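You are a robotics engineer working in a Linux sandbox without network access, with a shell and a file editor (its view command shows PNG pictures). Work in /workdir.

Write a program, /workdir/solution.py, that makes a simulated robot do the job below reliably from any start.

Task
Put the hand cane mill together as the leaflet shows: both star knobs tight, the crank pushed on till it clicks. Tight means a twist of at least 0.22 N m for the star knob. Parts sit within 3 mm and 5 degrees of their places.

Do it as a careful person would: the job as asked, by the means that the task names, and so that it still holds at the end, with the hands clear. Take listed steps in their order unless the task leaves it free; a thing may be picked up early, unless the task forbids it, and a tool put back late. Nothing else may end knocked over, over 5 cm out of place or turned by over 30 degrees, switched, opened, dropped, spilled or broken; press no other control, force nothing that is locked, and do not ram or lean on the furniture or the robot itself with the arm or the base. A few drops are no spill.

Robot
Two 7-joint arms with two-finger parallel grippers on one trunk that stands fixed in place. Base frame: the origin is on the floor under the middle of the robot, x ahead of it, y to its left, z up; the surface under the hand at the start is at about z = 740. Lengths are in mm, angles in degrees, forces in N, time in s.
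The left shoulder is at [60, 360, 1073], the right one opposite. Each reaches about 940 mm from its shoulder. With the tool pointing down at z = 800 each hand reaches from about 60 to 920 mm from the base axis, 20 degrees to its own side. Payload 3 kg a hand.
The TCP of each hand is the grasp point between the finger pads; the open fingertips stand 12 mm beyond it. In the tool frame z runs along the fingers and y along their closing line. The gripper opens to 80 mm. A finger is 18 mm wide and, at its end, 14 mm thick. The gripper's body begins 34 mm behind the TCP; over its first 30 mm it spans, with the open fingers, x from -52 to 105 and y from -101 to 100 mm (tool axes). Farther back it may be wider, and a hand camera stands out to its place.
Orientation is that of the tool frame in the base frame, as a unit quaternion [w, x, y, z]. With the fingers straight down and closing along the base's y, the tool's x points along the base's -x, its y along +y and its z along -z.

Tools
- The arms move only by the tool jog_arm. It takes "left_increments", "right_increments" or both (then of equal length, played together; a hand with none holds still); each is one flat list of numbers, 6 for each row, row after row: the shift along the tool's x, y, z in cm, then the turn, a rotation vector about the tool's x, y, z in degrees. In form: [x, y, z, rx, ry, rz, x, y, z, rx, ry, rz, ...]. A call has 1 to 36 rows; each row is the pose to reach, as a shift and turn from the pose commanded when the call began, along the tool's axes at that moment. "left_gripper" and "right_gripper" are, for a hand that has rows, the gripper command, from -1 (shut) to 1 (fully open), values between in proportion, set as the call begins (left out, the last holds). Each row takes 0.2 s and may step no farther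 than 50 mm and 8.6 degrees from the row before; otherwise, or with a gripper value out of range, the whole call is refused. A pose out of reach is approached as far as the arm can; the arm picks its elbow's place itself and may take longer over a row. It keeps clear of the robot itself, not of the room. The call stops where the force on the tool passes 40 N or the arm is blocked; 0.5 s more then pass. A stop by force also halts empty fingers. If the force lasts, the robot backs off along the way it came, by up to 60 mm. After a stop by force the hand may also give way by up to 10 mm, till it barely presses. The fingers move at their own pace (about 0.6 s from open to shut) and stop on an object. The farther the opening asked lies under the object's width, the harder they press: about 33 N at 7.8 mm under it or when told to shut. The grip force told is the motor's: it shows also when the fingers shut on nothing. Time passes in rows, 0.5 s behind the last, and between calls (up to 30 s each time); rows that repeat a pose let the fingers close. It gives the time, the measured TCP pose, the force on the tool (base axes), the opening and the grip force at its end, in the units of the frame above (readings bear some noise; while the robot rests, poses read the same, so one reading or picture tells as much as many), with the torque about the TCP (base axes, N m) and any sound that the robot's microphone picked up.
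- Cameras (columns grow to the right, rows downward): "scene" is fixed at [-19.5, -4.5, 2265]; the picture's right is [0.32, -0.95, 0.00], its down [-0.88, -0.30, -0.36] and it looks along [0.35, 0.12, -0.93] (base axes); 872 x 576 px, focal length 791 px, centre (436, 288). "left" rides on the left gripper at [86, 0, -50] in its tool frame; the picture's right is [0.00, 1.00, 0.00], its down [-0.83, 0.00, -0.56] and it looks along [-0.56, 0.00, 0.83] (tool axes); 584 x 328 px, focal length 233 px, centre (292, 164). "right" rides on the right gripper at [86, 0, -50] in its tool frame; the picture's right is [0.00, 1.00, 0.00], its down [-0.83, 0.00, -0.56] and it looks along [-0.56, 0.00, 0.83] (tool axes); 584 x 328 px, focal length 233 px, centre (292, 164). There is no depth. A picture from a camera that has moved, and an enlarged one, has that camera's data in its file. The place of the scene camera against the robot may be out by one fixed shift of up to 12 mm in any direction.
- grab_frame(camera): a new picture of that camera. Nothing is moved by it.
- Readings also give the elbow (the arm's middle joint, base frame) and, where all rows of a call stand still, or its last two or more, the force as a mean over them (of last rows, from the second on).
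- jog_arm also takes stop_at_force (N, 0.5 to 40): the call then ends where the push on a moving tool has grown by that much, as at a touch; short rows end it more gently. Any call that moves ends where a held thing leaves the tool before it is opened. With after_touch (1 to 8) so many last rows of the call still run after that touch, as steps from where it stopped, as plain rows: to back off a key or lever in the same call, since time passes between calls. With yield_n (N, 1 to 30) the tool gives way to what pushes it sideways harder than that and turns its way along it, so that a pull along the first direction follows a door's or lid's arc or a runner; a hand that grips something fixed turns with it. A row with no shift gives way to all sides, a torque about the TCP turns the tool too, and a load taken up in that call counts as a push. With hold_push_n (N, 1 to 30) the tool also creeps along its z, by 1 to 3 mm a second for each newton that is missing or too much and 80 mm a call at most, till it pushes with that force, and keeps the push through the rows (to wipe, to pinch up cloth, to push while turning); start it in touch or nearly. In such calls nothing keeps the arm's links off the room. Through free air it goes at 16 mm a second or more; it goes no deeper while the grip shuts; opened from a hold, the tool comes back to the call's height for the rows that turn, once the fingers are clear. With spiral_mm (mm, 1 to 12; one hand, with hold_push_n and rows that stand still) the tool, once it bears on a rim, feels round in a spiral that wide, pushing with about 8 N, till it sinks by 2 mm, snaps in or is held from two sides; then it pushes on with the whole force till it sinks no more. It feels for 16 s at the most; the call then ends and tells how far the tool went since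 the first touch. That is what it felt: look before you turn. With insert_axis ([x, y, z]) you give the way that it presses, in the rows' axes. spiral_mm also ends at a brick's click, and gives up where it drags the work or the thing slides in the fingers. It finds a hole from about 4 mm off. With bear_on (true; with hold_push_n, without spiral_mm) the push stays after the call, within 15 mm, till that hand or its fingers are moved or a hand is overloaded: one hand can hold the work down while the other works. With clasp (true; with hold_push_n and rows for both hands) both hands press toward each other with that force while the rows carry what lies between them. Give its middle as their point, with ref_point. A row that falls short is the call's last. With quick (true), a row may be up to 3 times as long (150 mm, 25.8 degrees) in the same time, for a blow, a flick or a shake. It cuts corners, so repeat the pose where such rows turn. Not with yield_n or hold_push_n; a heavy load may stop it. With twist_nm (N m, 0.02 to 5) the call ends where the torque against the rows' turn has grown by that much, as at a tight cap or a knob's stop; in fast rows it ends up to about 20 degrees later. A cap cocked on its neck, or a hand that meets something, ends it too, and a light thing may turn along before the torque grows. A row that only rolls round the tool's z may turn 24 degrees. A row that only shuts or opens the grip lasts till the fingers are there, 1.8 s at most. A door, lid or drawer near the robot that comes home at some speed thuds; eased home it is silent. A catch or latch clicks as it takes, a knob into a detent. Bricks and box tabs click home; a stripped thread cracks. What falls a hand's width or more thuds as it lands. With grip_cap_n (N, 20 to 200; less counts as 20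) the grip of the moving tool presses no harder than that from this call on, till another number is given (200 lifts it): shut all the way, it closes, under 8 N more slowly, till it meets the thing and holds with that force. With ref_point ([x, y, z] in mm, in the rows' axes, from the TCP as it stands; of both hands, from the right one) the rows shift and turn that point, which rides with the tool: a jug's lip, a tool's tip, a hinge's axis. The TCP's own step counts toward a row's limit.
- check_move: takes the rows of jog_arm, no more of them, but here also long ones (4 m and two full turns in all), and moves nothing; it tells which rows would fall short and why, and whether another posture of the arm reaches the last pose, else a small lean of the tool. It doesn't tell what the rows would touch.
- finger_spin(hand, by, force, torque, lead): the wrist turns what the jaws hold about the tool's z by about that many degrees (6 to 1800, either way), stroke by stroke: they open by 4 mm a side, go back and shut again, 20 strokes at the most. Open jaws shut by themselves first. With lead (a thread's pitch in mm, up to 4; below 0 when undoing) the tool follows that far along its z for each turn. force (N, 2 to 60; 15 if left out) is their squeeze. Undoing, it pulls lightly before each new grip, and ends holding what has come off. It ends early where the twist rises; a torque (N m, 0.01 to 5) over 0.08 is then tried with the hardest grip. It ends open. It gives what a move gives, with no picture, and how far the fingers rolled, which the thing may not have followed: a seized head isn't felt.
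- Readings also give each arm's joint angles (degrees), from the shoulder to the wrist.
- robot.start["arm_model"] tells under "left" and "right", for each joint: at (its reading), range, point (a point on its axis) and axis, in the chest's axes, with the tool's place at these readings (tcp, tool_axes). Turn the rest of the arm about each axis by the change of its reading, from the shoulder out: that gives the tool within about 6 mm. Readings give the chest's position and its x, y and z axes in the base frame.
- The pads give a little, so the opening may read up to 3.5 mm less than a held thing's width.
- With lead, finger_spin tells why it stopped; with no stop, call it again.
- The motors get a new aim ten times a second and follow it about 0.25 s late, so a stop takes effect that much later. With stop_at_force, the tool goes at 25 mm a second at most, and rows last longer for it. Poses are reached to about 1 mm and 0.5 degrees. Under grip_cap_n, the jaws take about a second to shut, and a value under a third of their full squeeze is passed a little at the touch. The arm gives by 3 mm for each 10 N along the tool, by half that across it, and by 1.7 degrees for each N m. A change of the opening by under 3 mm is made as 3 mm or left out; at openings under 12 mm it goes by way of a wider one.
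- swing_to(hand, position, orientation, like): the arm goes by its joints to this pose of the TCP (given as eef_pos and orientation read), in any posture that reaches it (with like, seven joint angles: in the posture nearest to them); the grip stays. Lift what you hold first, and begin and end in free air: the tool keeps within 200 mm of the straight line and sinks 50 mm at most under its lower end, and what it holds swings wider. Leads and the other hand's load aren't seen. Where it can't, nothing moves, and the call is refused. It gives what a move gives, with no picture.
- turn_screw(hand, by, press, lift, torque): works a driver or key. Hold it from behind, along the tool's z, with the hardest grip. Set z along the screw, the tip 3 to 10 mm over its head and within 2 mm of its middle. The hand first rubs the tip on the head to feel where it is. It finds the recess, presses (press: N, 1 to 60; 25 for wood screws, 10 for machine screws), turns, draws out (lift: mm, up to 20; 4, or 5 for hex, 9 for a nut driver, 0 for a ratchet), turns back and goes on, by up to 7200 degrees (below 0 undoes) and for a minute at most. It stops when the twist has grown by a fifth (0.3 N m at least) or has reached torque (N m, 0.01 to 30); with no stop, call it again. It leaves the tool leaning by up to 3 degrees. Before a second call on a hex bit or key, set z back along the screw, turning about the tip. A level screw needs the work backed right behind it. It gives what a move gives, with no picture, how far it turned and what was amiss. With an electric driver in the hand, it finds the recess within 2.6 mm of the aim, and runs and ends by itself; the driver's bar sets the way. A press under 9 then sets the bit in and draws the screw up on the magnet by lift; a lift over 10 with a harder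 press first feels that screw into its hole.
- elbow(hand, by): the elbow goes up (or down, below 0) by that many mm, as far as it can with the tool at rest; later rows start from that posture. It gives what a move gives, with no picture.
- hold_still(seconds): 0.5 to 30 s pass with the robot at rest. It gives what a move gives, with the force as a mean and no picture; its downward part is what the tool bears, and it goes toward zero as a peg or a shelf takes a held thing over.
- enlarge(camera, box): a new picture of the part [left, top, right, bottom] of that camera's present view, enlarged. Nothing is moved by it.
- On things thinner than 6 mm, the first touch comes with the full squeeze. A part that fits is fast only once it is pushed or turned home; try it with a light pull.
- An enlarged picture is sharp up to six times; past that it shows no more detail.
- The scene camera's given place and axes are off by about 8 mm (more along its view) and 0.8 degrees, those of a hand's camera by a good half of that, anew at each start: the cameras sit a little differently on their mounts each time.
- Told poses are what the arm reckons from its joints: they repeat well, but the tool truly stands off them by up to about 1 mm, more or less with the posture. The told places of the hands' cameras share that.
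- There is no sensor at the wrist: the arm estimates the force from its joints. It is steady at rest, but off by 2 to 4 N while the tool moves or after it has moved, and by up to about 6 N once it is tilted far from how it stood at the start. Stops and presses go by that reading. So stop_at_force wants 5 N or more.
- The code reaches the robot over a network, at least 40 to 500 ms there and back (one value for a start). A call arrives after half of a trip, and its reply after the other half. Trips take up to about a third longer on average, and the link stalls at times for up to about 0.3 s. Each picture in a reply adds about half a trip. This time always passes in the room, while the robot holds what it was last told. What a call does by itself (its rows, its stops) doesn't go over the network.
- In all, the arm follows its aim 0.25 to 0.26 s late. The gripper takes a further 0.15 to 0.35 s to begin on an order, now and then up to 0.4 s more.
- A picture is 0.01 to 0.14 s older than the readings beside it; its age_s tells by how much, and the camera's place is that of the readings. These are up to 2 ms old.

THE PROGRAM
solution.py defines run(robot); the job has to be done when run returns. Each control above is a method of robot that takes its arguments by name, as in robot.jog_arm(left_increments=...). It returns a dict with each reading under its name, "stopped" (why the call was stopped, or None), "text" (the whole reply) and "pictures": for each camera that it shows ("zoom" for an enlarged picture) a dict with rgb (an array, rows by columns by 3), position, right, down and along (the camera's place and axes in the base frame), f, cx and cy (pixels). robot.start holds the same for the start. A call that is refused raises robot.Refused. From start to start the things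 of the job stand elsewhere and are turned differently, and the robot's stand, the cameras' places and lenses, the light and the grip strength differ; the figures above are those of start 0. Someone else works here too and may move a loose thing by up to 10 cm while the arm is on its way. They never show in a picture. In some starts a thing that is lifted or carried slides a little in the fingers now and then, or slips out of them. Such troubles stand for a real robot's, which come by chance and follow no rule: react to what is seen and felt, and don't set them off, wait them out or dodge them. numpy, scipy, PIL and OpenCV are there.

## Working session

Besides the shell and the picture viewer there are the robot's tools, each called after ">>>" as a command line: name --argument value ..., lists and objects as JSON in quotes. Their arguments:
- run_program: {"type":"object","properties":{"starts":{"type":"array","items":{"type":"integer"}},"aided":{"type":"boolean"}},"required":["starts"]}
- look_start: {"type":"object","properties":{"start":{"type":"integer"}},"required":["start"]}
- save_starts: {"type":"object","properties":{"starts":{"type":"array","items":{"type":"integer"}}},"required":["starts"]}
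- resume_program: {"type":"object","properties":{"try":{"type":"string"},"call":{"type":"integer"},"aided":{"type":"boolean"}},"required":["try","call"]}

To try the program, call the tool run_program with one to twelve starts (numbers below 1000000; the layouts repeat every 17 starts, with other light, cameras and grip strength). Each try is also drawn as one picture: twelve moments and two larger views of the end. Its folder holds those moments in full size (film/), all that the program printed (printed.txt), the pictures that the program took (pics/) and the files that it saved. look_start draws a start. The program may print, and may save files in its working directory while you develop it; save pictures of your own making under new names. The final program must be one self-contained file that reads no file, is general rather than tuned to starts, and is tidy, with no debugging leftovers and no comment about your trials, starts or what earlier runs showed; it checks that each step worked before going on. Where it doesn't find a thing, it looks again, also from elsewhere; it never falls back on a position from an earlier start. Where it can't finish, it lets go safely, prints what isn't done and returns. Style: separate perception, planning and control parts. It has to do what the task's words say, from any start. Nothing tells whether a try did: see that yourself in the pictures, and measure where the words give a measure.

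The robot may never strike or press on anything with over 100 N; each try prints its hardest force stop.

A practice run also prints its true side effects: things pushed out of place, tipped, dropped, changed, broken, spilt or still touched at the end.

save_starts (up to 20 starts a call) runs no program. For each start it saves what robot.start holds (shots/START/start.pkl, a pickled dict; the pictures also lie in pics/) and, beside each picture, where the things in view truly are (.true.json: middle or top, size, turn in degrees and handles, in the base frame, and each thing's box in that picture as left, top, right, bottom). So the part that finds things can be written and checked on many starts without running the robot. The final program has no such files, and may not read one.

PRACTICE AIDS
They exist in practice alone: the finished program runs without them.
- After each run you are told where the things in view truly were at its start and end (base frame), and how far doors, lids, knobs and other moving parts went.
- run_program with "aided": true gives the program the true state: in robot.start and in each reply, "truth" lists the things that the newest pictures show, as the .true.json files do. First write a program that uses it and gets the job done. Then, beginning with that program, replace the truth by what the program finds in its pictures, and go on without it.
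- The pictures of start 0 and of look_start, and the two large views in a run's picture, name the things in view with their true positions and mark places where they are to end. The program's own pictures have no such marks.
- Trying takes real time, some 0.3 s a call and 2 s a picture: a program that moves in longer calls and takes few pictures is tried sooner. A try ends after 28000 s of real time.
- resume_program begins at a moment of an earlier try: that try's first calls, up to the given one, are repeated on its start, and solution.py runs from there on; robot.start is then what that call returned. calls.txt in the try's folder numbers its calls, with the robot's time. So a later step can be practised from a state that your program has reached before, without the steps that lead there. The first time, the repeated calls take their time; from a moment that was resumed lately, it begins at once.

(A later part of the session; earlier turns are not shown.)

```bash
cd /workdir && cat src/35_scene.py src/40_steps.py
```

```text
def calibrate(views, frame):
    """A hand camera's error on its mount and the frame's pose, from views of the frame and the fingers."""
    correction, guess = np.eye(4), frame
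    slack = np.array([4, 4, 10, 0.5, 0.5, 0.5, 10, 10, 0.5, 0.03, 0.03, 3])
    for reach in (14, 12, 9, 7, 5, 4, 3, 2, 1.5, 1, 0.6):
        matches, levers = [], []
        for view in views:
            view.pose = view.told @ correction
            matches.append(EdgeMatch(view, FRAME.shape, frame, reach))
            levers.append(np.c_[-matches[-1].levers(view.pose), matches[-1].levers(frame)])
            if reach < 3:
                matches.append(EdgeMatch(view, *view.blockers[0], reach))
                levers.append(np.pad(-matches[-1].levers(view.pose), ((0, 0), (0, 6))))
        step = settle(matches, levers, np.r_[unscrew(correction), unscrew(inverse(guess) @ frame)], slack, reach)
        correction, frame = correction @ screw(step[:6]), frame @ screw(step[6:])
    for view in views:
        view.pose = view.told @ correction
    return correction, frame


@lru_cache(maxsize=20)
def squeezed_buffer(opening):
    squeeze = np.diag([1, min((opening + 0.8) / 22, 1), 1, 1])
    return replace(BUFFER, shape=Shape([piece.moved(squeeze) for piece in BUFFER.shape.pieces], 1.0))


def held_pose(views, thing, tool, opening, others):
    """Where a thing is in the fingers: as it was, unless it is clearly seen to have slid or turned."""
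    kind = squeezed_buffer(opening) if thing.kind is BUFFER else thing.kind
    sag = 3 if kind is PAN else 0.4
    roll = FIXED if kind.period == ROUND else 0.4
    firm, slid = [0.4, 0.3, 0.4, sag, 0.7, roll], [4, 0.3, 4, sag, 6, 7 * roll]
    clearly, found = 0.03 if kind is COVER else 0.08, []
    for slack, reach, doubt in ((firm, 3, 0), (slid, 2, clearly), (slid, 6, clearly), (slid, 12, clearly + 0.04)):
        pose = fit(views, kind.shape, thing.pose, slack, reach, others, tool)
        found.append((rated(views, kind, pose, others), doubt))
    return max(found, key=lambda entry: entry[0].score - entry[1])[0]


class Camera:
    def __init__(self, robot, name):
        self.robot = robot
        self.name = name
        self.correction = np.eye(4)
        self.clarity = 1.0

    def view(self, blockers=()):
        return View(self.robot.grab_frame(camera=self.name)["pictures"][self.name], self.correction, self.clarity, blockers)

    def close_up(self, view, spot, radius):
        """An enlarged view round a spot of the present view, or that view itself if little would be gained."""
        zoom = min(view.size[1] / (2 * radius * view.scale(spot)), 4 if view.scale(spot) > 0.4 else 6)
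        if zoom < 1.4:
            return view
        half = view.size / zoom / 2
        middle = np.clip(view.project(spot), half, view.size - half)
        reply = self.robot.enlarge(camera=self.name, box=[int(edge) for edge in (*middle - half, *middle + half)])
        return View(reply["pictures"]["zoom"], self.correction, self.clarity, view.blockers)

    def align(self, view, frame):
        """Takes out the camera's error, given where the frame truly stands. Tells whether that worked."""
        views = [self.close_up(view, frame.middle, 190)]
        level = search(views, FRAME, frame.pose, 60, 6).pose
        pose = fit(views, FRAME.shape, level, [10, 10, 10, 1, 1, 1], 4, axes=shift(*frame.middle))
        self.correction = inverse(view.told) @ frame.pose @ inverse(pose) @ view.pose
        return rated(views, FRAME, pose).convinces


# Kinds that look alike go together. The ones that are easiest to tell come first.
FAMILIES = [(COVER,), (BRIDGE,), (LEAFLET,), (BUFFER,), (KNOB,), (LONG_ROLLER, SHORT_ROLLER), (RACK,),
            (PINNED_BLOCK, LOW_BLOCK, TALL_BLOCK), (CRANK,), (PAN, SIEVE)]
SUPPORTS = (FRAME, PAN, SIEVE, SHORT_ROLLER, LONG_ROLLER, BRIDGE, RACK, STAND)
HARD_TO_TELL = (SHORT_ROLLER, COVER)


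def in_place(pose, places):
    return any(np.less(apart(pose, place), (3, 5)).all() for place in places)


def family_of(kind):
    return next(family for family in FAMILIES if kind in family)


class Scene:
    """What is known to stand where on the table, and which sightings have turned out to be mirages."""

    def __init__(self):
        self.frame = None
        self.table = Shape([box((150, 950), 850, 2000)])
        self.things = []
        self.strangers = []
        self.mirages = []
        self.last_seen = {}

    def solids(self, without=None):
        return [thing.solid for thing in self.things if thing is not without]

    def loose(self, kind):
        return [thing for thing in self.things if thing.loose and thing.kind is kind]

    def fitted(self, kind):
        return next(thing for thing in self.things if not thing.loose and thing.kind is kind)

    def missing(self, family):
        return [kind for kind in family for _ in range(kind.count - sum(thing.kind is kind for thing in self.things))]

    def likes(self, kind):
        """The kinds that may be taken for one, as far as any of them are still to be fitted."""
        return [like for like in family_of(kind) if self.loose(like) or self.missing([like])]

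    def forget(self, thing):
        self.things = [other for other in self.things if other is not thing]
        if not thing.doubtful:
            self.last_seen[thing.kind] = thing.spot

    def note(self, thing):
        """Adds a thing seen from close by. If it is one too many, the others of its kind have to be found anew."""
        if not self.missing([thing.kind]):
            for other in self.loose(thing.kind):
                self.forget(other)
        self.things.append(thing)

    # With a camera that overlooks the table

    def find_frame(self, camera, overview):
        self.things = [replace(frame, loose=False) for frame in survey(camera, overview, [FRAME], [], self.table)]
        self.frame = next(iter(self.things), None)
        return self.frame

    def find_missing(self, camera, overview, tumbled):
        for family in FAMILIES:
            if self.missing(family):
                known = self.things + [mirage for mirage in self.mirages if mirage.kind in family]
                found = survey(camera, overview, self.missing(family), known, self.table, tumbled)
                self.things += [replace(thing, doubtful=tumbled or thing.kind in HARD_TO_TELL) for thing in found]
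        if self.missing([STAND]):
            self.things += [Thing(STAND, bridge.pose @ shift(z=-BRIDGE.level)) for bridge in self.loose(BRIDGE)]
        for thing in self.things:
            thing.loose &= thing.kind not in (LEAFLET, RACK, STAND)

    def take_stock(self, camera, overview):
        """Finds the table and those things on it that have not been seen clearly. Tells whether all have now."""
        def is_faint(thing):
            return thing.loose and thing.score < thing.kind.chance + 0.1

        bare = bare_table(overview, self.frame)
        self.table = table_top(overview, self.frame, bare)
        self.things = [thing for thing in self.things if not (is_faint(thing) and self.is_in_view(overview, thing))]
        self.find_missing(camera, overview, tumbled=False)
        self.strangers = strangers(overview, self.table, bare, self.solids())
        return not any(map(self.missing, FAMILIES)) and not any(map(is_faint, self.things))

    def is_in_view(self, overview, thing):
        return (overview.shows(overview.project(apply(thing.pose, thing.kind.shape.corners))).all()
                and share_in_sight(overview.eye, thing, overview.blockers + self.solids(thing)) > 0.8)

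    def is_gone(self, camera, overview, thing):
        shape, others = thing.kind.shape, self.solids(thing)
        if not self.is_in_view(overview, thing):
            return False
        pose = fit([overview], shape, thing.pose, standing_slack(3), 3, others, shift(*thing.middle))
        if rated([overview], thing.kind, pose, others).score > FAIR_MATCH:
            return False
        view = camera.close_up(overview, thing.middle, 2 * shape.radius)
        return search([view], thing.kind, thing.pose, 10, 20, others).score < FAIR_MATCH

    def refresh(self, camera, overview):
        """Forgets the loose things that are seen to be gone, and looks for all that are missing."""
        for thing in self.things:
            if thing.loose and self.is_gone(camera, overview, thing):
                self.forget(thing)
        self.find_missing(camera, overview, tumbled=True)

    # With the near views of a hand camera

    def inspect(self, views, thing):
        """Measures a loose thing from close by, which also shows whether it was taken for its like."""
        others = self.solids(thing)
        seen = best(search(views, thing.kind, thing.pose, radius, span, others) for radius, span in ((0, 4), (10, 20)))
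        return reconsider(views, seen, self.likes(thing.kind), others)

    def touch_up(self, views, thing):
        """Corrects a loose thing's pose if the views happen to show it clearly."""
        if views[-1].shows(views[-1].project(thing.middle), 20):
            seen = search(views, thing.kind, thing.pose, 9, 6, self.solids(thing))
            if seen.score > 1.2 * thing.kind.chance:
                thing.pose = seen.pose

    def remeasure(self, views, thing):
        """A fixed thing's pose as the arm reckons it in its present posture."""
        others = self.solids(thing)
        pose = fit(views, thing.kind.shape, thing.pose, [0.5, 0.5, 0.3, 0.03, 0.03, 0.1], 2, others)
        return pose if rated(views, thing.kind, pose, others).score > FAIR_MATCH else thing.pose

    def confirm(self, views, thing, poses):
        """Whether the views show a thing in one of some poses; if so, that pose is noted."""
        others = self.solids(thing)
        guess = best(rated(views, thing.kind, pose, others) for pose in poses).pose
        if thing.kind in (PAN, SIEVE):
            guess = search(views, thing.kind, guess, 9, 8, others).pose
        pose = fit(views, thing.kind.shape, guess, [1.5, 1.5, 0.2, 0.2, 0.2, 2], 3, others, shift(*guess[:3, 3]))
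        thing.score = rated(views, thing.kind, pose, others).score
        seen = thing.score > FAIR_MATCH and in_place(pose, poses)
        if seen:
            thing.pose = pose
        return seen

    def leads(self, views, kind):
        """The likeliest spots for a missing thing, which may lie on another."""
        others = [thing.solid for thing in self.things
                  if thing.kind not in SUPPORTS or kind.tint in (None, thing.kind.tint)]
        return blobs(views, kind, others, self.table, np.arange(8, 200, 6), 3)

    def identify(self, views, kind, spot, guesses):
        """Works out how a missing thing of a kind, or its like, lies at a spot. Tells whether one is there."""
        others, kinds = self.solids(), self.likes(kind)

        def likeliest(*groups):
            above = [thing for thing in itertools.chain(*groups) if thing.kind.shape.bottom(thing.pose) > TABLE - 4]
            return best([Thing(kind, shift(*spot)), *above])

        seen = likeliest(*(recognise(views, like, spot, like.lies, others) for like in kinds))
        askew = likeliest([search(views, seen.kind, seen.pose, 0, 0, others, free=True)],
                          (search(views, kind, guess, 5, 60, others, free=True) for guess in guesses))
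        if max(seen.score, askew.score) < 1.4 * kind.chance:
            askew = likeliest([askew], recognise_askew(views, kind, spot, others))
        seen = reconsider(views, askew if askew.score > seen.score + 0.07 else seen, kinds, others)
        if seen.convinces:
            self.note(seen)
        else:
            self.mirages.append(Thing(kind, guesses[0]))
        return seen.convinces


# =============================================================================
# Planning
# =============================================================================


class Setback(Exception):
    """Something did not go as planned; the step may be tried again."""


class Mislaid(Setback):
    """A part is not where it was taken to be."""

    def __init__(self, thing, how):
        super().__init__(f"the {thing.kind.name} {how}")
        self.thing = thing


@dataclass(frozen=True, eq=False)
class Seat:
    """A part's place in the axes of its base, the offsets from it at which the hand stops to look
    on the way in, and how far the part may slide home by itself where the hand can't follow."""
    kind: Kind
    pose: np.ndarray
    stations: tuple
    slide: float = 0.0
    base: Kind = FRAME

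    def entries(self, scene):
        """The poses in which the part can be put in."""
        pose = scene.fitted(self.base).pose @ self.pose
        return [pose, pose @ DOWN] if self.kind is CRANK else self.kind.twins(pose)

    def homes(self, scene):
        """The poses in which the part may end: a knob stops at any angle, and the crank swings down."""
        pose = scene.fitted(self.base).pose @ self.pose
        if self.kind is CRANK:
            return [pose @ turn(y=90 + angle) for angle in sorted(range(-30, 31, 2), key=abs)]
        if self.kind.period < 180:
            return [pose @ turn(z=angle) for angle in range(0, int(self.kind.period), 4)]
        return [pose]


def lowered(kind, pose, heights, base=FRAME):
    return Seat(kind, pose, tuple((0, 0, height - pose[2, 3]) for height in heights), base=base)


def in_slots(kind, level, entry, slide):
    """On its way down a slot, a part uses the play to keep off the ends of the rollers."""
    return [Seat(kind, shift(0, side * UPRIGHT, level) @ turn(z=90),
                 ((0, 0, ABOVE_ALL - level), (0, 0, entry - level), (0, 0.6 * side * (kind is not BUFFER), -1)), slide)
            for side in SIDES]


def tucking(home, side):
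    """The poses by which the cover goes into its pocket: a back corner dips in first, and its foot
    is kept against the rim while it is stood up. Each stage is a shift and a turn of that corner."""
    corner = shift(-16, 36 * side)
    stages = [(3, -2.2, 13, -3, -9), (3, -2.2, 2.7, -3, -9), (-2.5, 2.5, 2.7, -3, -9), (-3, 2.2, 2.7, 0, -9),
              (-4, 1, 2.7, 0, -4.5), (-5, 0, 2, 0, 0), (0, 0, -1, 0, 0)]
    return [home @ corner @ screw([x, y * side, z, roll * side, pitch, 0]) @ inverse(corner) for x, y, z, roll, pitch in stages]


LOWER_AXIS, UPPER_AXIS = 72.0, 121.0
ABOVE_ALL = STUD_TOP + 22
THREAD_TOP = 172.6
PAN_SEAT = lowered(PAN, shift(z=PLATE) @ turn(z=90), (ABOVE_ALL, 24, PLATE - 1))
LEAFLET_STEPS = [
    [PAN_SEAT],
    [lowered(SIEVE, shift(z=PAN_LEDGE), (ABOVE_ALL, 30, PAN_LEDGE - 1), base=PAN)],
    in_slots(LOW_BLOCK, LOWER_AXIS - 18, POST_TOP + 4, 80),
    [lowered(SHORT_ROLLER, shift(z=LOWER_AXIS), (ABOVE_ALL + 20, LOWER_AXIS + 28, LOWER_AXIS - 1))],
    in_slots(TALL_BLOCK, LOWER_AXIS, POST_TOP + 4, 30),
    [lowered(LONG_ROLLER, shift(z=UPPER_AXIS), (ABOVE_ALL + 20, UPPER_AXIS + 28, UPPER_AXIS - 1))],
    in_slots(PINNED_BLOCK, UPPER_AXIS, POST_TOP + 4, 22),
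    in_slots(BUFFER, UPPER_AXIS + 18, UPPER_AXIS + 35, 6),
    [lowered(BRIDGE, shift(z=POST_TOP) @ turn(z=90), (ABOVE_ALL, STUD_TOP + 4, POST_TOP - 1))],
    [lowered(KNOB, shift(side * STUD, side * UPRIGHT, POST_TOP + 10), (ABOVE_ALL, STUD_TOP + 4, THREAD_TOP - 1.5))
     for side in SIDES],
    [Seat(COVER, shift(0, POCKET, PLATE) @ turn(z=-90), ((0, 8, 200), (0, 8, 40), (0, 0, 16)))],
    [Seat(CRANK, shift(0, 21 - LONG_SHAFT, UPPER_AXIS), ((0, -48, 0), (0, -26, 0), (0, -11, 0)))],
]


@dataclass(frozen=True, eq=False)
class Grip:
    """The tool's pose in a part's axes, the width between the pads, and by how much that may turn out otherwise."""
    pose: np.ndarray
    width: float
    play: float = 0.0


def from_above(width, point, headings, offsets=(0,)):
    return [Grip(shift(*point) @ turn(z=angle) @ DOWN @ shift(x=offset), width) for angle in headings for offset in offsets]


def about_pads(pads, angle, tilt):
    """The tool's pose with the middle of its pads at a point, at some heading and tilt about the closing line."""
    return shift(*pads) @ turn(z=angle) @ DOWN @ turn(y=tilt) @ shift(z=-5)


def all_round(width, points, headings, play=0.0):
    """Grips from every side about a closing line."""
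    return [Grip(about_pads(point, angle, tilt), width, play)
            for point, angle, tilt in itertools.product(points, headings, range(-180, 180, 6))]


def block_moving_grips(height):
    deep, shallow = (6.8, height - 6.8), (height - 0.5,)
    return (all_round(25, itertools.product([0], (-9, 0, 9), deep), [90])
            + all_round(38, itertools.product((-10, 10), [0], deep), [0], 1)
            + all_round(25, itertools.product([0], (-15, 15), shallow), [90], 3)
            + all_round(38, itertools.product((-15, -6, 6, 15), [0], shallow), [0], 3))


def roller_moving_grips():
    return all_round(43.6, [(0, 12, 0)], [90, -90]) + all_round(43.6, [(0, -14, 0), (0, 34, 0)], [90, -90], 8)


def rough_grips(thing):
    """Grips at any heading over a small part's middle; the part may turn as the fingers shut."""
    corners = apply(thing.pose, thing.kind.shape.corners)
    pads = (*thing.middle[:2], corners[:, 2].max() - 6.5)
    tools = [about_pads(pads, angle, tilt) for angle in range(0, 360, 15) for tilt in range(-45, 46, 15)]
    grips = [Grip(inverse(thing.pose) @ tool, 2 * abs((corners - pads) @ tool[:3, 1]).max(), ROUGH) for tool in tools]
    return [grip for grip in grips if grip.width < 72]


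ROUGH = 30.0

# The grips with which a part can be put into its seat.
FITTING_GRIPS = {
    PAN: from_above(2.5, (0, 53.75, 26.5), [0, 180]),
    SIEVE: from_above(4.8, (0, 0, 17.5), [0], (4.3, 2, 6.6)),
    LOW_BLOCK: from_above(25, (0, 0, 20.8), [90], (-10, 10)),
    TALL_BLOCK: from_above(25, (0, 0, 50), [90], (-10, 10)),
    PINNED_BLOCK: from_above(25, (0, 0, 20.8), [90], (-8, 8)),
    SHORT_ROLLER: from_above(43.6, (0, 4, 3), [-90]),
    LONG_ROLLER: from_above(43.6, (0, 4, 3), [-90]),
    BUFFER: from_above(22, (0, 0, 18), [0]),
    BRIDGE: from_above(58, (0, 0, 13.5), [0]),
    KNOB: from_above(32.5, (0, 0, 24), [90]),
    COVER: from_above(72, (-7, 0, 145), [0]),
    CRANK: [Grip(side @ shift(0, -7, 8) @ turn(x=21) @ turn(z=-90) @ DOWN, 24) for side in (turn(), DOWN)],
}

# Further grips, with which a part can be moved to a better place on the table.
MOVING_GRIPS = {
    PAN: all_round(2.5, [(0, 53.75, 22)], [0, 180]) + all_round(2.5, [(41.75, 0, 15)], [90, -90]),
    SIEVE: all_round(4.8, [(0, 0, 14)], [0]) + all_round(76.4, itertools.product([0], (-40, -20, 20, 40), [1.4]), [90]),
    LOW_BLOCK: block_moving_grips(17.8),
    TALL_BLOCK: block_moving_grips(49),
    PINNED_BLOCK: block_moving_grips(17.8) + all_round(8, [(0, 0, 27)], range(0, 180, 30), 4),
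    SHORT_ROLLER: roller_moving_grips(),
    LONG_ROLLER: roller_moving_grips(),
    BUFFER: all_round(22, [(0, 0, 11)], [0]),
    BRIDGE: all_round(58, [(0, 0, 10.5)], [0]) + all_round(58, itertools.product((-45, -22, 22, 45), [0], [10.5]), [0], 8),
    KNOB: all_round(32.5, [(0, 0, 20)], [90]) + all_round(36, [(0, 0, 17), (0, 0, 21)], [0], 3),
    COVER: (all_round(72, itertools.product([0], [0], (133, 10, 72)), [0, 180])
            + all_round(32, itertools.product([0], (-30, 30), (133, 10, 72)), [90, -90], 2)
            + all_round(2, itertools.product([9], (-35, 35), (110, 25, 72)), [0, 180], 6)),
    CRANK: all_round(7, [(55, -20, 0)], [0, 180]) + all_round(22.8, [(88.7, -42, 0)], [90, -90], 3),
}
```

```bash
cd /workdir && cat src/45_plan.py
```

```text
class Linkage:
    """The joints of one arm."""

    def __init__(self, start, hand):
        model = start["arm_model"][hand]
        chest = pose_from_axes(start["chest position"], start["chest axes"])
        self.zero = np.array(model["at"])
        self.low, self.high = np.transpose(model["range"])
        self.least, self.most = self.low + (6, 6, 6, 27, 6, 6, 6), self.high - 6
        self.points = apply(chest, model["point"])
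        self.axes = unit(np.array(model["axis"]) @ chest[:3, :3].T)
        self.tool = chest @ pose_from_axes(model["tcp"], model["tool_axes"])
        self.shoulder = self.points[0]

    def forward(self, joints):
        """The tool's pose, and a point on each joint's axis and its direction."""
        pose, points, axes = np.eye(4), [], []
        for point, axis, angle in zip(self.points, self.axes, joints - self.zero):
            points.append(apply(pose, point))
            axes.append(pose[:3, :3] @ axis)
            joint = turn(*axis * angle)
            joint[:3, 3] = point - apply(joint, point)
            pose = pose @ joint
        return pose @ self.tool, np.array(points), np.array(axes)

    def bearing(self, pose):
        """Direction and distance of a pose from the shoulder, seen from above."""
        x, y, _ = pose[:3, 3] - self.shoulder
        return np.degrees(np.arctan2(y, x)), np.hypot(x, y)

    def stretch(self, tool):
        return np.linalg.norm(apply(tool, (0, 0, -207)) - self.shoulder)

    def strain(self, goal):
        """The cost of a pose for the arm: high near the ends of its joints, infinite out of reach or at the trunk."""
        joints = self.posture(goal)
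        if joints is None or self.bearing(goal)[1] < 220 or self.bearing(np.diag([1, -1, 1, 1]) @ goal)[1] < 270:
            return np.inf
        shares = (2 * joints - self.low - self.high) / (self.high - self.low)
        return 10 * (shares ** 10).sum() + 20 * shares[2] ** 2

    def posture(self, goal):
        """Joint angles, with the elbow up, that bring the tool to a pose; None if there are none."""
        if self.stretch(goal) > 810:
            return None
        joints = np.array([self.bearing(goal)[0] * self.axes[0, 2], 15, 0, 110, 0, 55, 0])
        roll = heading(inverse(self.forward(joints)[0]) @ goal) * np.sign(self.axes[6] @ self.tool[:3, 2])
        middle = (self.low[6] + self.high[6]) / 2
        joints[6] = (roll - middle + 180) % 360 - 180 + middle
        freedom = np.array([1, 1, 0.3, 1, 1, 1, 1])
        for _ in range(25):
            joints = np.clip(joints, self.least, self.most)
            tool, points, axes = self.forward(joints)
            rotation = cv2.Rodrigues(goal[:3, :3] @ tool[:3, :3].T)[0].ravel()
            error = np.r_[(goal[:3, 3] - tool[:3, 3]) / 300, rotation]
            if np.linalg.norm(error) < 0.005:
                return joints
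            jacobian = np.vstack([np.cross(axes, tool[:3, 3] - points).T / 300, axes.T]) * freedom
            step = freedom * (jacobian.T @ np.linalg.solve(jacobian @ jacobian.T + 1e-3 * np.eye(6), error))
            joints = joints + np.degrees(step / max(1, abs(step).max() / 0.5))
        return None

    def solid(self, joints):
        """A generous shape of the arm."""
        points = self.forward(joints)[1][[0, 3, 5, 6]]
        links = zip([self.shoulder - (0, 0, 330), *points], points)
        return Shape([Piece(np.vstack([a + 115 * BALL, b + 115 * BALL])) for a, b in links]), np.eye(4)

    def wrist_room(self, tool, solids):
        """The least gap between the wrist or the forearm and the table or some solids."""
        _, points, axes = self.forward(self.posture(tool))
        wrist, forearm = points[5], points[3] - points[5]
        balls = wrist + np.array([70 * axes[5], -70 * axes[5], *np.outer((0, 0.2, 0.4), forearm)])
        gaps = [shape.cloud.query(apply(inverse(pose), balls))[0].min() for shape, pose in solids]
        return min([balls[:, 2].min() - TABLE, *gaps]) - 58

    def within_reach(self, pose):
        """A pose, drawn towards the shoulder as far as the stretched arm needs."""
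        inward = unit((self.shoulder - pose[:3, 3]) * (1, 1, 0))
        drawn = (shift(*inward * length) @ pose for length in range(0, 200, 5))
        return next((near for near in drawn if self.stretch(near) < 740 or self.posture(shift(*-5 * inward) @ near) is not None), pose)

    def aloft(self, pose):
        """A pose with the tool straight down, high over a given one and near enough to swing freely."""
        angle, distance = self.bearing(pose)
        place = apply(shift(*self.shoulder[:2]) @ turn(z=angle), (np.clip(distance, 330, 560), 0, TABLE + 340))
        poses = {spin: shift(*place) @ turn(z=heading(pose @ turn(z=90)) - 90 + spin) @ DOWN for spin in (0, -40, 40)}
        return poses[min(poses, key=lambda spin: self.strain(poses[spin]) + abs(spin) / 20)]

    def way_across(self, joints, start, goal):
        """Poses from start to goal on an arc about the shoulder, turning the way that the wrist can."""
        final = self.posture(goal)
        if final is None:
            raise Setback("the place is out of the arm's reach")

        def closing(pose):
            return heading(pose @ turn(z=90))

        headings = np.unwrap([closing(self.forward(between)[0]) for between in np.linspace(joints, final, 9)], period=360)
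        spin = closing(goal) - closing(start)
        spin += 360 * np.round((headings[-1] - headings[0] - spin) / 360)
        first, last = (np.array([*self.bearing(pose), pose[2, 3]]) for pose in (start, goal))
        count = int(max(apart(start, goal)[0] / 36, abs(spin) / 7.5)) + 1
        way = []
        for share in np.linspace(0, 1, count + 1):
            angle, distance, height = first + share * (last - first)
            pose = turn(z=spin * share) @ blend(start, turn(z=-spin) @ goal, share)
            pose[:3, 3] = apply(shift(*self.shoulder[:2]) @ turn(z=angle), (distance, 0, height))
            way.append(pose)
        return way


def at_height(pose, height):
    return shift(z=height - pose[2, 3]) @ pose


def lean(tool):
    """The angle of the tool from straight down."""
    return np.degrees(np.arccos(np.clip(-tool[2, 2], -1, 1)))


def route(linkage, joints, start, goal, carried, solids):
    """A way up, across and down on which the carried shapes, given in the tool's axes, pass over everything."""
    def clear(pose):
        return all(room(shape, pose @ within, solids, 20) >= 20 for shape, within in carried)

    across = linkage.way_across(joints, start, goal)
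    lowest = max(min(start[2, 3], goal[2, 3]), TABLE + 60 + 4 * max(lean(start), lean(goal)))
    for height in lowest + np.arange(0, 450, 20):
        way = [linkage.within_reach(at_height(pose, max(height, pose[2, 3]))) for pose in across]
        if all(clear(pose) for pose in way):
            return [way[0], *way, way[-1], goal]
    raise Setback("there is no free way")


TIGHT = 1.5
HOVER = 65.0


def workable(tool, opening):
    """Whether the hand can come straight down to a pose as far as the table is concerned."""
    return (lean(tool) < 62 and abs(tool[2, 1]) < 0.3
            and HAND_BODY.bottom(tool) > TABLE + 3 and fingers_shape(opening).bottom(tool) > TABLE + 0.8)


def crowding(opening, tool, solids):
    """The cost of bringing the hand straight down to a pose; infinite where it would touch something."""
    least = 12.0
    for height in (0, 12, 30, 60):
        least = room(hand_shape(opening), shift(z=height) @ tool, solids, least) if least >= TIGHT else 0
    return 24 / least if least >= TIGHT else np.inf


def release_height(seat, tool, opening, solids, gap=TIGHT):
    """How far over a seat the hand has to stop; infinite if that is more than the part may slide."""
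    free = (height for height in np.arange(0, seat.slide + 1, 1.5)
            if room(hand_shape(opening), shift(z=height) @ tool, solids, TIGHT) >= gap)
    return next(free, np.inf)


def openings(grip):
    return [round(np.clip(grip.width + spare, 13, 80)) for spare in (14, 7)]


def lets_by(kind, pose, grip):
    """Whether the open hand can come straight down to a grip without touching the part itself."""
    hand = hand_shape(openings(grip)[0])
    return all(room(hand, shift(z=height) @ pose @ grip.pose, [(kind.shape, pose)], 2) > 0.5 for height in (0, 20, 45))


def awkwardness(pose, grip):
    return grip.play + lean(pose @ grip.pose) / 8


def as_it_lies(kind, pose):
    return kind.shape.grounded(shift(*-pose[:3, 3]) @ pose)


def nearest_rest(thing):
    return max(thing.kind.rests, key=lambda rest: max(twin[2, :3] @ rest[2, :3] for twin in thing.kind.twins(thing.pose)))


def more_upright(thing):
    """The resting poses in which a thing is clearly more upright than it is now."""
    uprightness = max(twin[2, 2] for twin in thing.kind.twins(thing.pose))
    return [rest for rest in thing.kind.rests if rest[2, 2] > uprightness + (0.01 if uprightness > 0.7 else 0.5)]


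def landings(kind, rest, grip):
    """The poses at the table's origin in which a hand with this grip can let go of a part so that it
    settles as in a resting pose, each with the angle by which it has to tip for that."""
    found, most = [], 45 if kind is SIEVE else 18
    for twin in kind.twins(rest):
        tool = twin @ grip.pose
        if abs(tool[2, 1]) < 0.1 and lean(tool) < 62 + most:
            for slant in sorted(range(-most, most + 1, 3), key=abs):
                pose = shift(z=TABLE) @ kind.shape.grounded(tool @ turn(y=slant) @ inverse(grip.pose))
                if workable(pose @ grip.pose, openings(grip)[0]):
                    found.append((pose, abs(slant)))
                    break
    return found


@dataclass
class Hold:
    """A way for the hand to be at a part: the part's pose, the opening of the free fingers, and the cost."""
    pose: np.ndarray
    opening: float
    cost: float


@dataclass
class Transfer:
    """Which hand takes a thing how, and where it lets go: in a seat, or else on the table."""
    thing: Thing
    hand: str
    grip: Grip
    take: Hold
    leave: Hold
    seat: Seat = None

    @property
    def cost(self):
        return self.take.cost + self.leave.cost


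def cheapest(options):
    return min((option for option in options if option and np.isfinite(option.cost)), key=lambda option: option.cost, default=None)


class Planner:
    """Chooses hands, grips and places from what is known of the scene."""

    def __init__(self, scene, linkages):
        self.scene = scene
        self.linkages = linkages
        self.tried = []

    def strain(self, hand, tool, lift=HOVER):
        linkage = self.linkages[hand]
        return sum(linkage.strain(shift(z=height) @ tool) for height in (0, lift))

    def staleness(self, hand, tool):
        """The cost of reaching again for a place from which no part has come away for good."""
        count = sum(other == hand and in_place(tool, [earlier]) for other, earlier in self.tried[-12:])
        return 2 * count if count < 5 else np.inf

    def vantages(self, hand, thing):
        """Up to three poses on different sides from which a hand's camera shows most of a thing, the best first."""
        linkage, solids, rated = self.linkages[hand], self.scene.solids(thing), []
        facing = shift(*thing.middle) @ turn(z=linkage.bearing(thing.pose)[0])
        for angle in range(0, 360, 30):
            for slant, height in itertools.product((0, 25, 45), (110, 170, 230)):
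                tool = facing @ turn(y=-slant) @ turn(z=angle) @ shift(56 - 0.6 * height, 0, height) @ DOWN
                if (np.isfinite(strain := self.strain(hand, tool)) and linkage.wrist_room(tool, solids) > 20
                        and HAND_BODY.bottom(tool) > TABLE + 40
                        and room(hand_shape(80), tool, self.scene.solids() + self.scene.strangers, 22) >= 22):
                    effort = strain / 100 + height / 2000 + slant / 100
                    rated.append((share_in_sight(apply(tool, (86, 0, -50)), thing, solids) - effort, tool))
                    break
        chosen = []
        for _, tool in sorted(rated, key=lambda entry: -entry[0]):
            if all(apart(tool, other)[1] > 80 for other in chosen):
                chosen.append(tool)
        return chosen[:3]

    def table_hold(self, hand, poses, grip, solids):
        """The best way to take a grip on a part, or let go of it, at one of some poses."""
        wide, narrow = openings(grip)
        options = []
        for pose in poses:
            tool = pose @ grip.pose
            if (workable(tool, wide) and np.isfinite(strain := self.strain(hand, tool))
                    and self.linkages[hand].wrist_room(tool, solids) > 3):
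                cost, opening = crowding(wide, tool, solids), wide
                if cost > 4:
                    cost, opening = min((cost, wide), (crowding(narrow, tool, solids) + 2, narrow))
                doubt = 12 - room(hand_shape(wide), tool, self.scene.strangers)
                cost += strain + doubt / 3 + awkwardness(pose, grip) + self.staleness(hand, tool)
                options.append(Hold(pose, opening, cost))
        return cheapest(options)

    def is_open(self, seat, solids):
        """Whether none of the loose things among some solids lies in a seat or on the way into it."""
        loose = [thing.solid for thing in self.scene.things if thing.loose and any(thing.pose is pose for _, pose in solids)]
        base = self.scene.fitted(seat.base).pose
        way = np.linspace(seat.stations[0], (0, 0, 0), 10)
        return all(room(seat.kind.shape, base @ shift(*offset) @ seat.pose, loose, 0) > -1 for offset in way)

    def seat_hold(self, hand, seat, grip, solids):
        """The best way to let go of a part in its seat, or as near over it as the hand can get."""
        opening = openings(grip)[1]
        options = []
        for pose in seat.entries(self.scene) * self.is_open(seat, solids):
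            tool = pose @ grip.pose
            if lean(tool) < 45 and np.isfinite(strain := self.strain(hand, tool, seat.stations[0][2])):
                options.append(Hold(pose, opening, strain + release_height(seat, tool, opening, solids) / 10))
        return cheapest(options)

    def fitters(self, seat, solids):
        return [hand for hand in self.linkages if any(self.seat_hold(hand, seat, grip, solids) for grip in FITTING_GRIPS[seat.kind])]

    def fitting(self, thing, seat, solids):
        """The best way to bring a part from the table to a seat with one grip."""
        options = []
        for hand, grip in itertools.product(self.linkages, FITTING_GRIPS[thing.kind]):
            take = self.table_hold(hand, thing.kind.twins(thing.pose), grip, solids)
            leave = take and self.seat_hold(hand, seat, grip, solids)
            options.append(leave and Transfer(thing, hand, grip, take, leave, seat))
        return cheapest(options)

    def free_spots(self, thing, hands, most=8):
        """Open places on the table within easy reach of some hands."""
        spots = np.array(list(itertools.product(range(300, 800, 30), range(-600, 630, 30), [TABLE])))
        usable = self.scene.table.clearance(spots) < -max(110, 40 + thing.kind.shape.radius)
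        for hand in hands:
            usable &= abs(np.linalg.norm((spots - self.linkages[hand].shoulder)[:, :2], axis=1) - 560) < 170
        spots = spots[usable]
        taken = np.vstack([apply(pose, shape.wires[::3]) for shape, pose in self.scene.solids() + self.scene.strangers])
        free = cKDTree(taken[:, :2]).query(spots[:, :2])[0]
        merit = np.minimum(free, 125 + thing.kind.shape.radius / 2) - 0.05 * np.linalg.norm(spots - thing.middle, axis=1)
        return spots[np.argsort(-merit)[:most]]

    def takes(self, thing, rest, grips, solids, most=6):
        """The best few ways for any hand to take a thing so that it can be left in a resting pose."""
        kind, poses = thing.kind, thing.kind.twins(thing.pose)
        prospects, found = [], []
        for grip in grips:
            usable = [pose for pose in poses if workable(pose @ grip.pose, openings(grip)[0])]
            if usable and (slants := [slant for _, slant in landings(kind, rest, grip)]):
                prospects.append((min(slants) / 3, min(awkwardness(pose, grip) for pose in usable), grip, usable))
        for tipping, effort, grip, usable in sorted(prospects, key=lambda entry: sum(entry[:2])):
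            if len(found) >= most and tipping + effort + 3 > found[0][0]:
                break
            if any(lets_by(kind, landing, grip) for landing, _ in landings(kind, rest, grip)):
                usable = [pose for pose in usable if lets_by(kind, pose, grip)]
                for hand in self.linkages:
                    if hold := self.table_hold(hand, usable, grip, solids):
                        found.append((hold.cost + tipping, hold, hand, grip))
                found.sort(key=lambda entry: entry[0])
        return [entry[1:] for entry in found[:most]]

    def leaves(self, thing, rest, hands, grip):
        """Ways for the first of some hands to leave a part in the open, where all of them reach it,
        each with the pose in which it comes to rest there."""
        kind, solids = thing.kind, self.scene.solids(thing)
        ways = [(landing, slant) for landing, slant in landings(kind, rest, grip) if lets_by(kind, landing, grip)]
        for spot in self.free_spots(thing, hands):
            options = []
            for angle, (landing, slant) in itertools.product(range(0, 360, 30), ways):
                place = shift(*spot[:2]) @ turn(z=angle) @ shift(*-apply(rest, kind.shape.middle)[:2])
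                if room(kind.shape, place @ landing, solids, 20) >= 20:
                    if leave := self.table_hold(hands[0], [place @ landing], grip, solids):
                        leave.cost += slant / 3
                        options.append((leave, place @ shift(z=TABLE) @ rest))
            yield from sorted(options, key=lambda option: option[0].cost)[:6]

    def shifts(self, thing, rest, grips, fitters):
        """Ways to move a part into the open, each with the pose in which it comes to rest there."""
        for take, hand, grip in self.takes(thing, rest, grips, self.scene.solids(thing)):
            for leave, settled in self.leaves(thing, rest, [hand] if hand in fitters else [hand, *fitters[:1]], grip):
                yield Transfer(thing, hand, grip, take, leave), settled

    def refuge(self, transfer):
        """Where to put down a part that did not get to its goal: where it came from, or else in the open."""
        thing, hand, grip, origin = transfer.thing, transfer.hand, transfer.grip, transfer.take.pose
        hold = self.table_hold(hand, [origin], grip, self.scene.solids(thing))
        hold = hold or next(self.leaves(thing, as_it_lies(thing.kind, origin), [hand], grip), [transfer.take])[0]
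        self.tried.append((hand, hold.pose @ grip.pose))
        return hold

    def is_handy(self, thing, seat, solids):
        """Whether a part lies so that it is easy to fit, or else to set more upright."""
        kind = thing.kind
        if transfer := self.fitting(thing, seat, solids):
            return transfer.take.cost < 8
        return any(self.takes(thing, rest, MOVING_GRIPS[kind], solids, 1) for rest in more_upright(thing))

    def moving(self, thing, seat=None, roughly=False):
        """A way to put a part down in the open; if a seat is given, so that it is nearer to being fitted."""
        kind, solids = thing.kind, self.scene.solids(thing)
        fitters = self.fitters(seat, solids) if seat else []
        grips = rough_grips(thing) if roughly else FITTING_GRIPS[kind] + MOVING_GRIPS[kind]
        same = as_it_lies(kind, thing.pose) if roughly else nearest_rest(thing)
        if not seat:
            return next(self.shifts(thing, same, grips, fitters), [None])[0]
        for rest in [same] if roughly else [*more_upright(thing), same]:
            first = None
            for transfer, settled in itertools.islice(self.shifts(thing, rest, grips, fitters), 30 * bool(fitters)):
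                if self.is_handy(Thing(kind, settled), seat, solids):
                    return transfer
                first = first or transfer
            if first and rest is not same:
                return first
        return None

    def clearing(self, thing, seat):
        """A way to move the loose part that is most in the hand's way, at a thing or at its seat."""
        seat_free = self.fitters(seat, self.scene.solids(thing))
        if not seat_free and not self.fitters(seat, [other.solid for other in self.scene.things if not other.loose]):
            raise Setback(f"no hand can get at the place of the {thing.kind.name}")
        place = thing.middle if seat_free else seat.entries(self.scene)[0][:3, 3]

        def distance(other):
            return np.linalg.norm((apply(other.pose, other.kind.shape.wires) - place)[:, :2], axis=1).min()

        others = [other for other in self.scene.things if other.loose and other is not thing and distance(other) < 125]
        others.sort(key=lambda other: distance(other) / (other.middle[2] - TABLE))
        return next(filter(None, (self.moving(other, roughly=roughly) for roughly in (False, True) for other in others)), None)

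    def next_transfer(self, seats):
        """What to do next towards filling some seats of one kind."""
        things = self.scene.loose(seats[0].kind)
        if not things:
            raise Setback(f"no {seats[0].kind.name} is to be seen")
        direct = {(thing, seat): self.fitting(thing, seat, self.scene.solids(thing)) for thing in things for seat in seats}

        def cost(pair):
            return direct[pair].cost if direct[pair] else 50

        pairings = [list(zip(some, order)) for some in itertools.permutations(things) for order in itertools.permutations(seats)]
        pair = min(min(pairings, key=lambda pairing: sum(map(cost, pairing))), key=cost)
        transfer = direct[pair] or self.moving(*pair) or self.clearing(*pair) or self.moving(*pair, roughly=True)
        if not transfer:
            raise Mislaid(pair[0], "lies where no hand can get at it")
        self.tried.append((transfer.hand, transfer.take.pose @ transfer.grip.pose))
        return transfer
```

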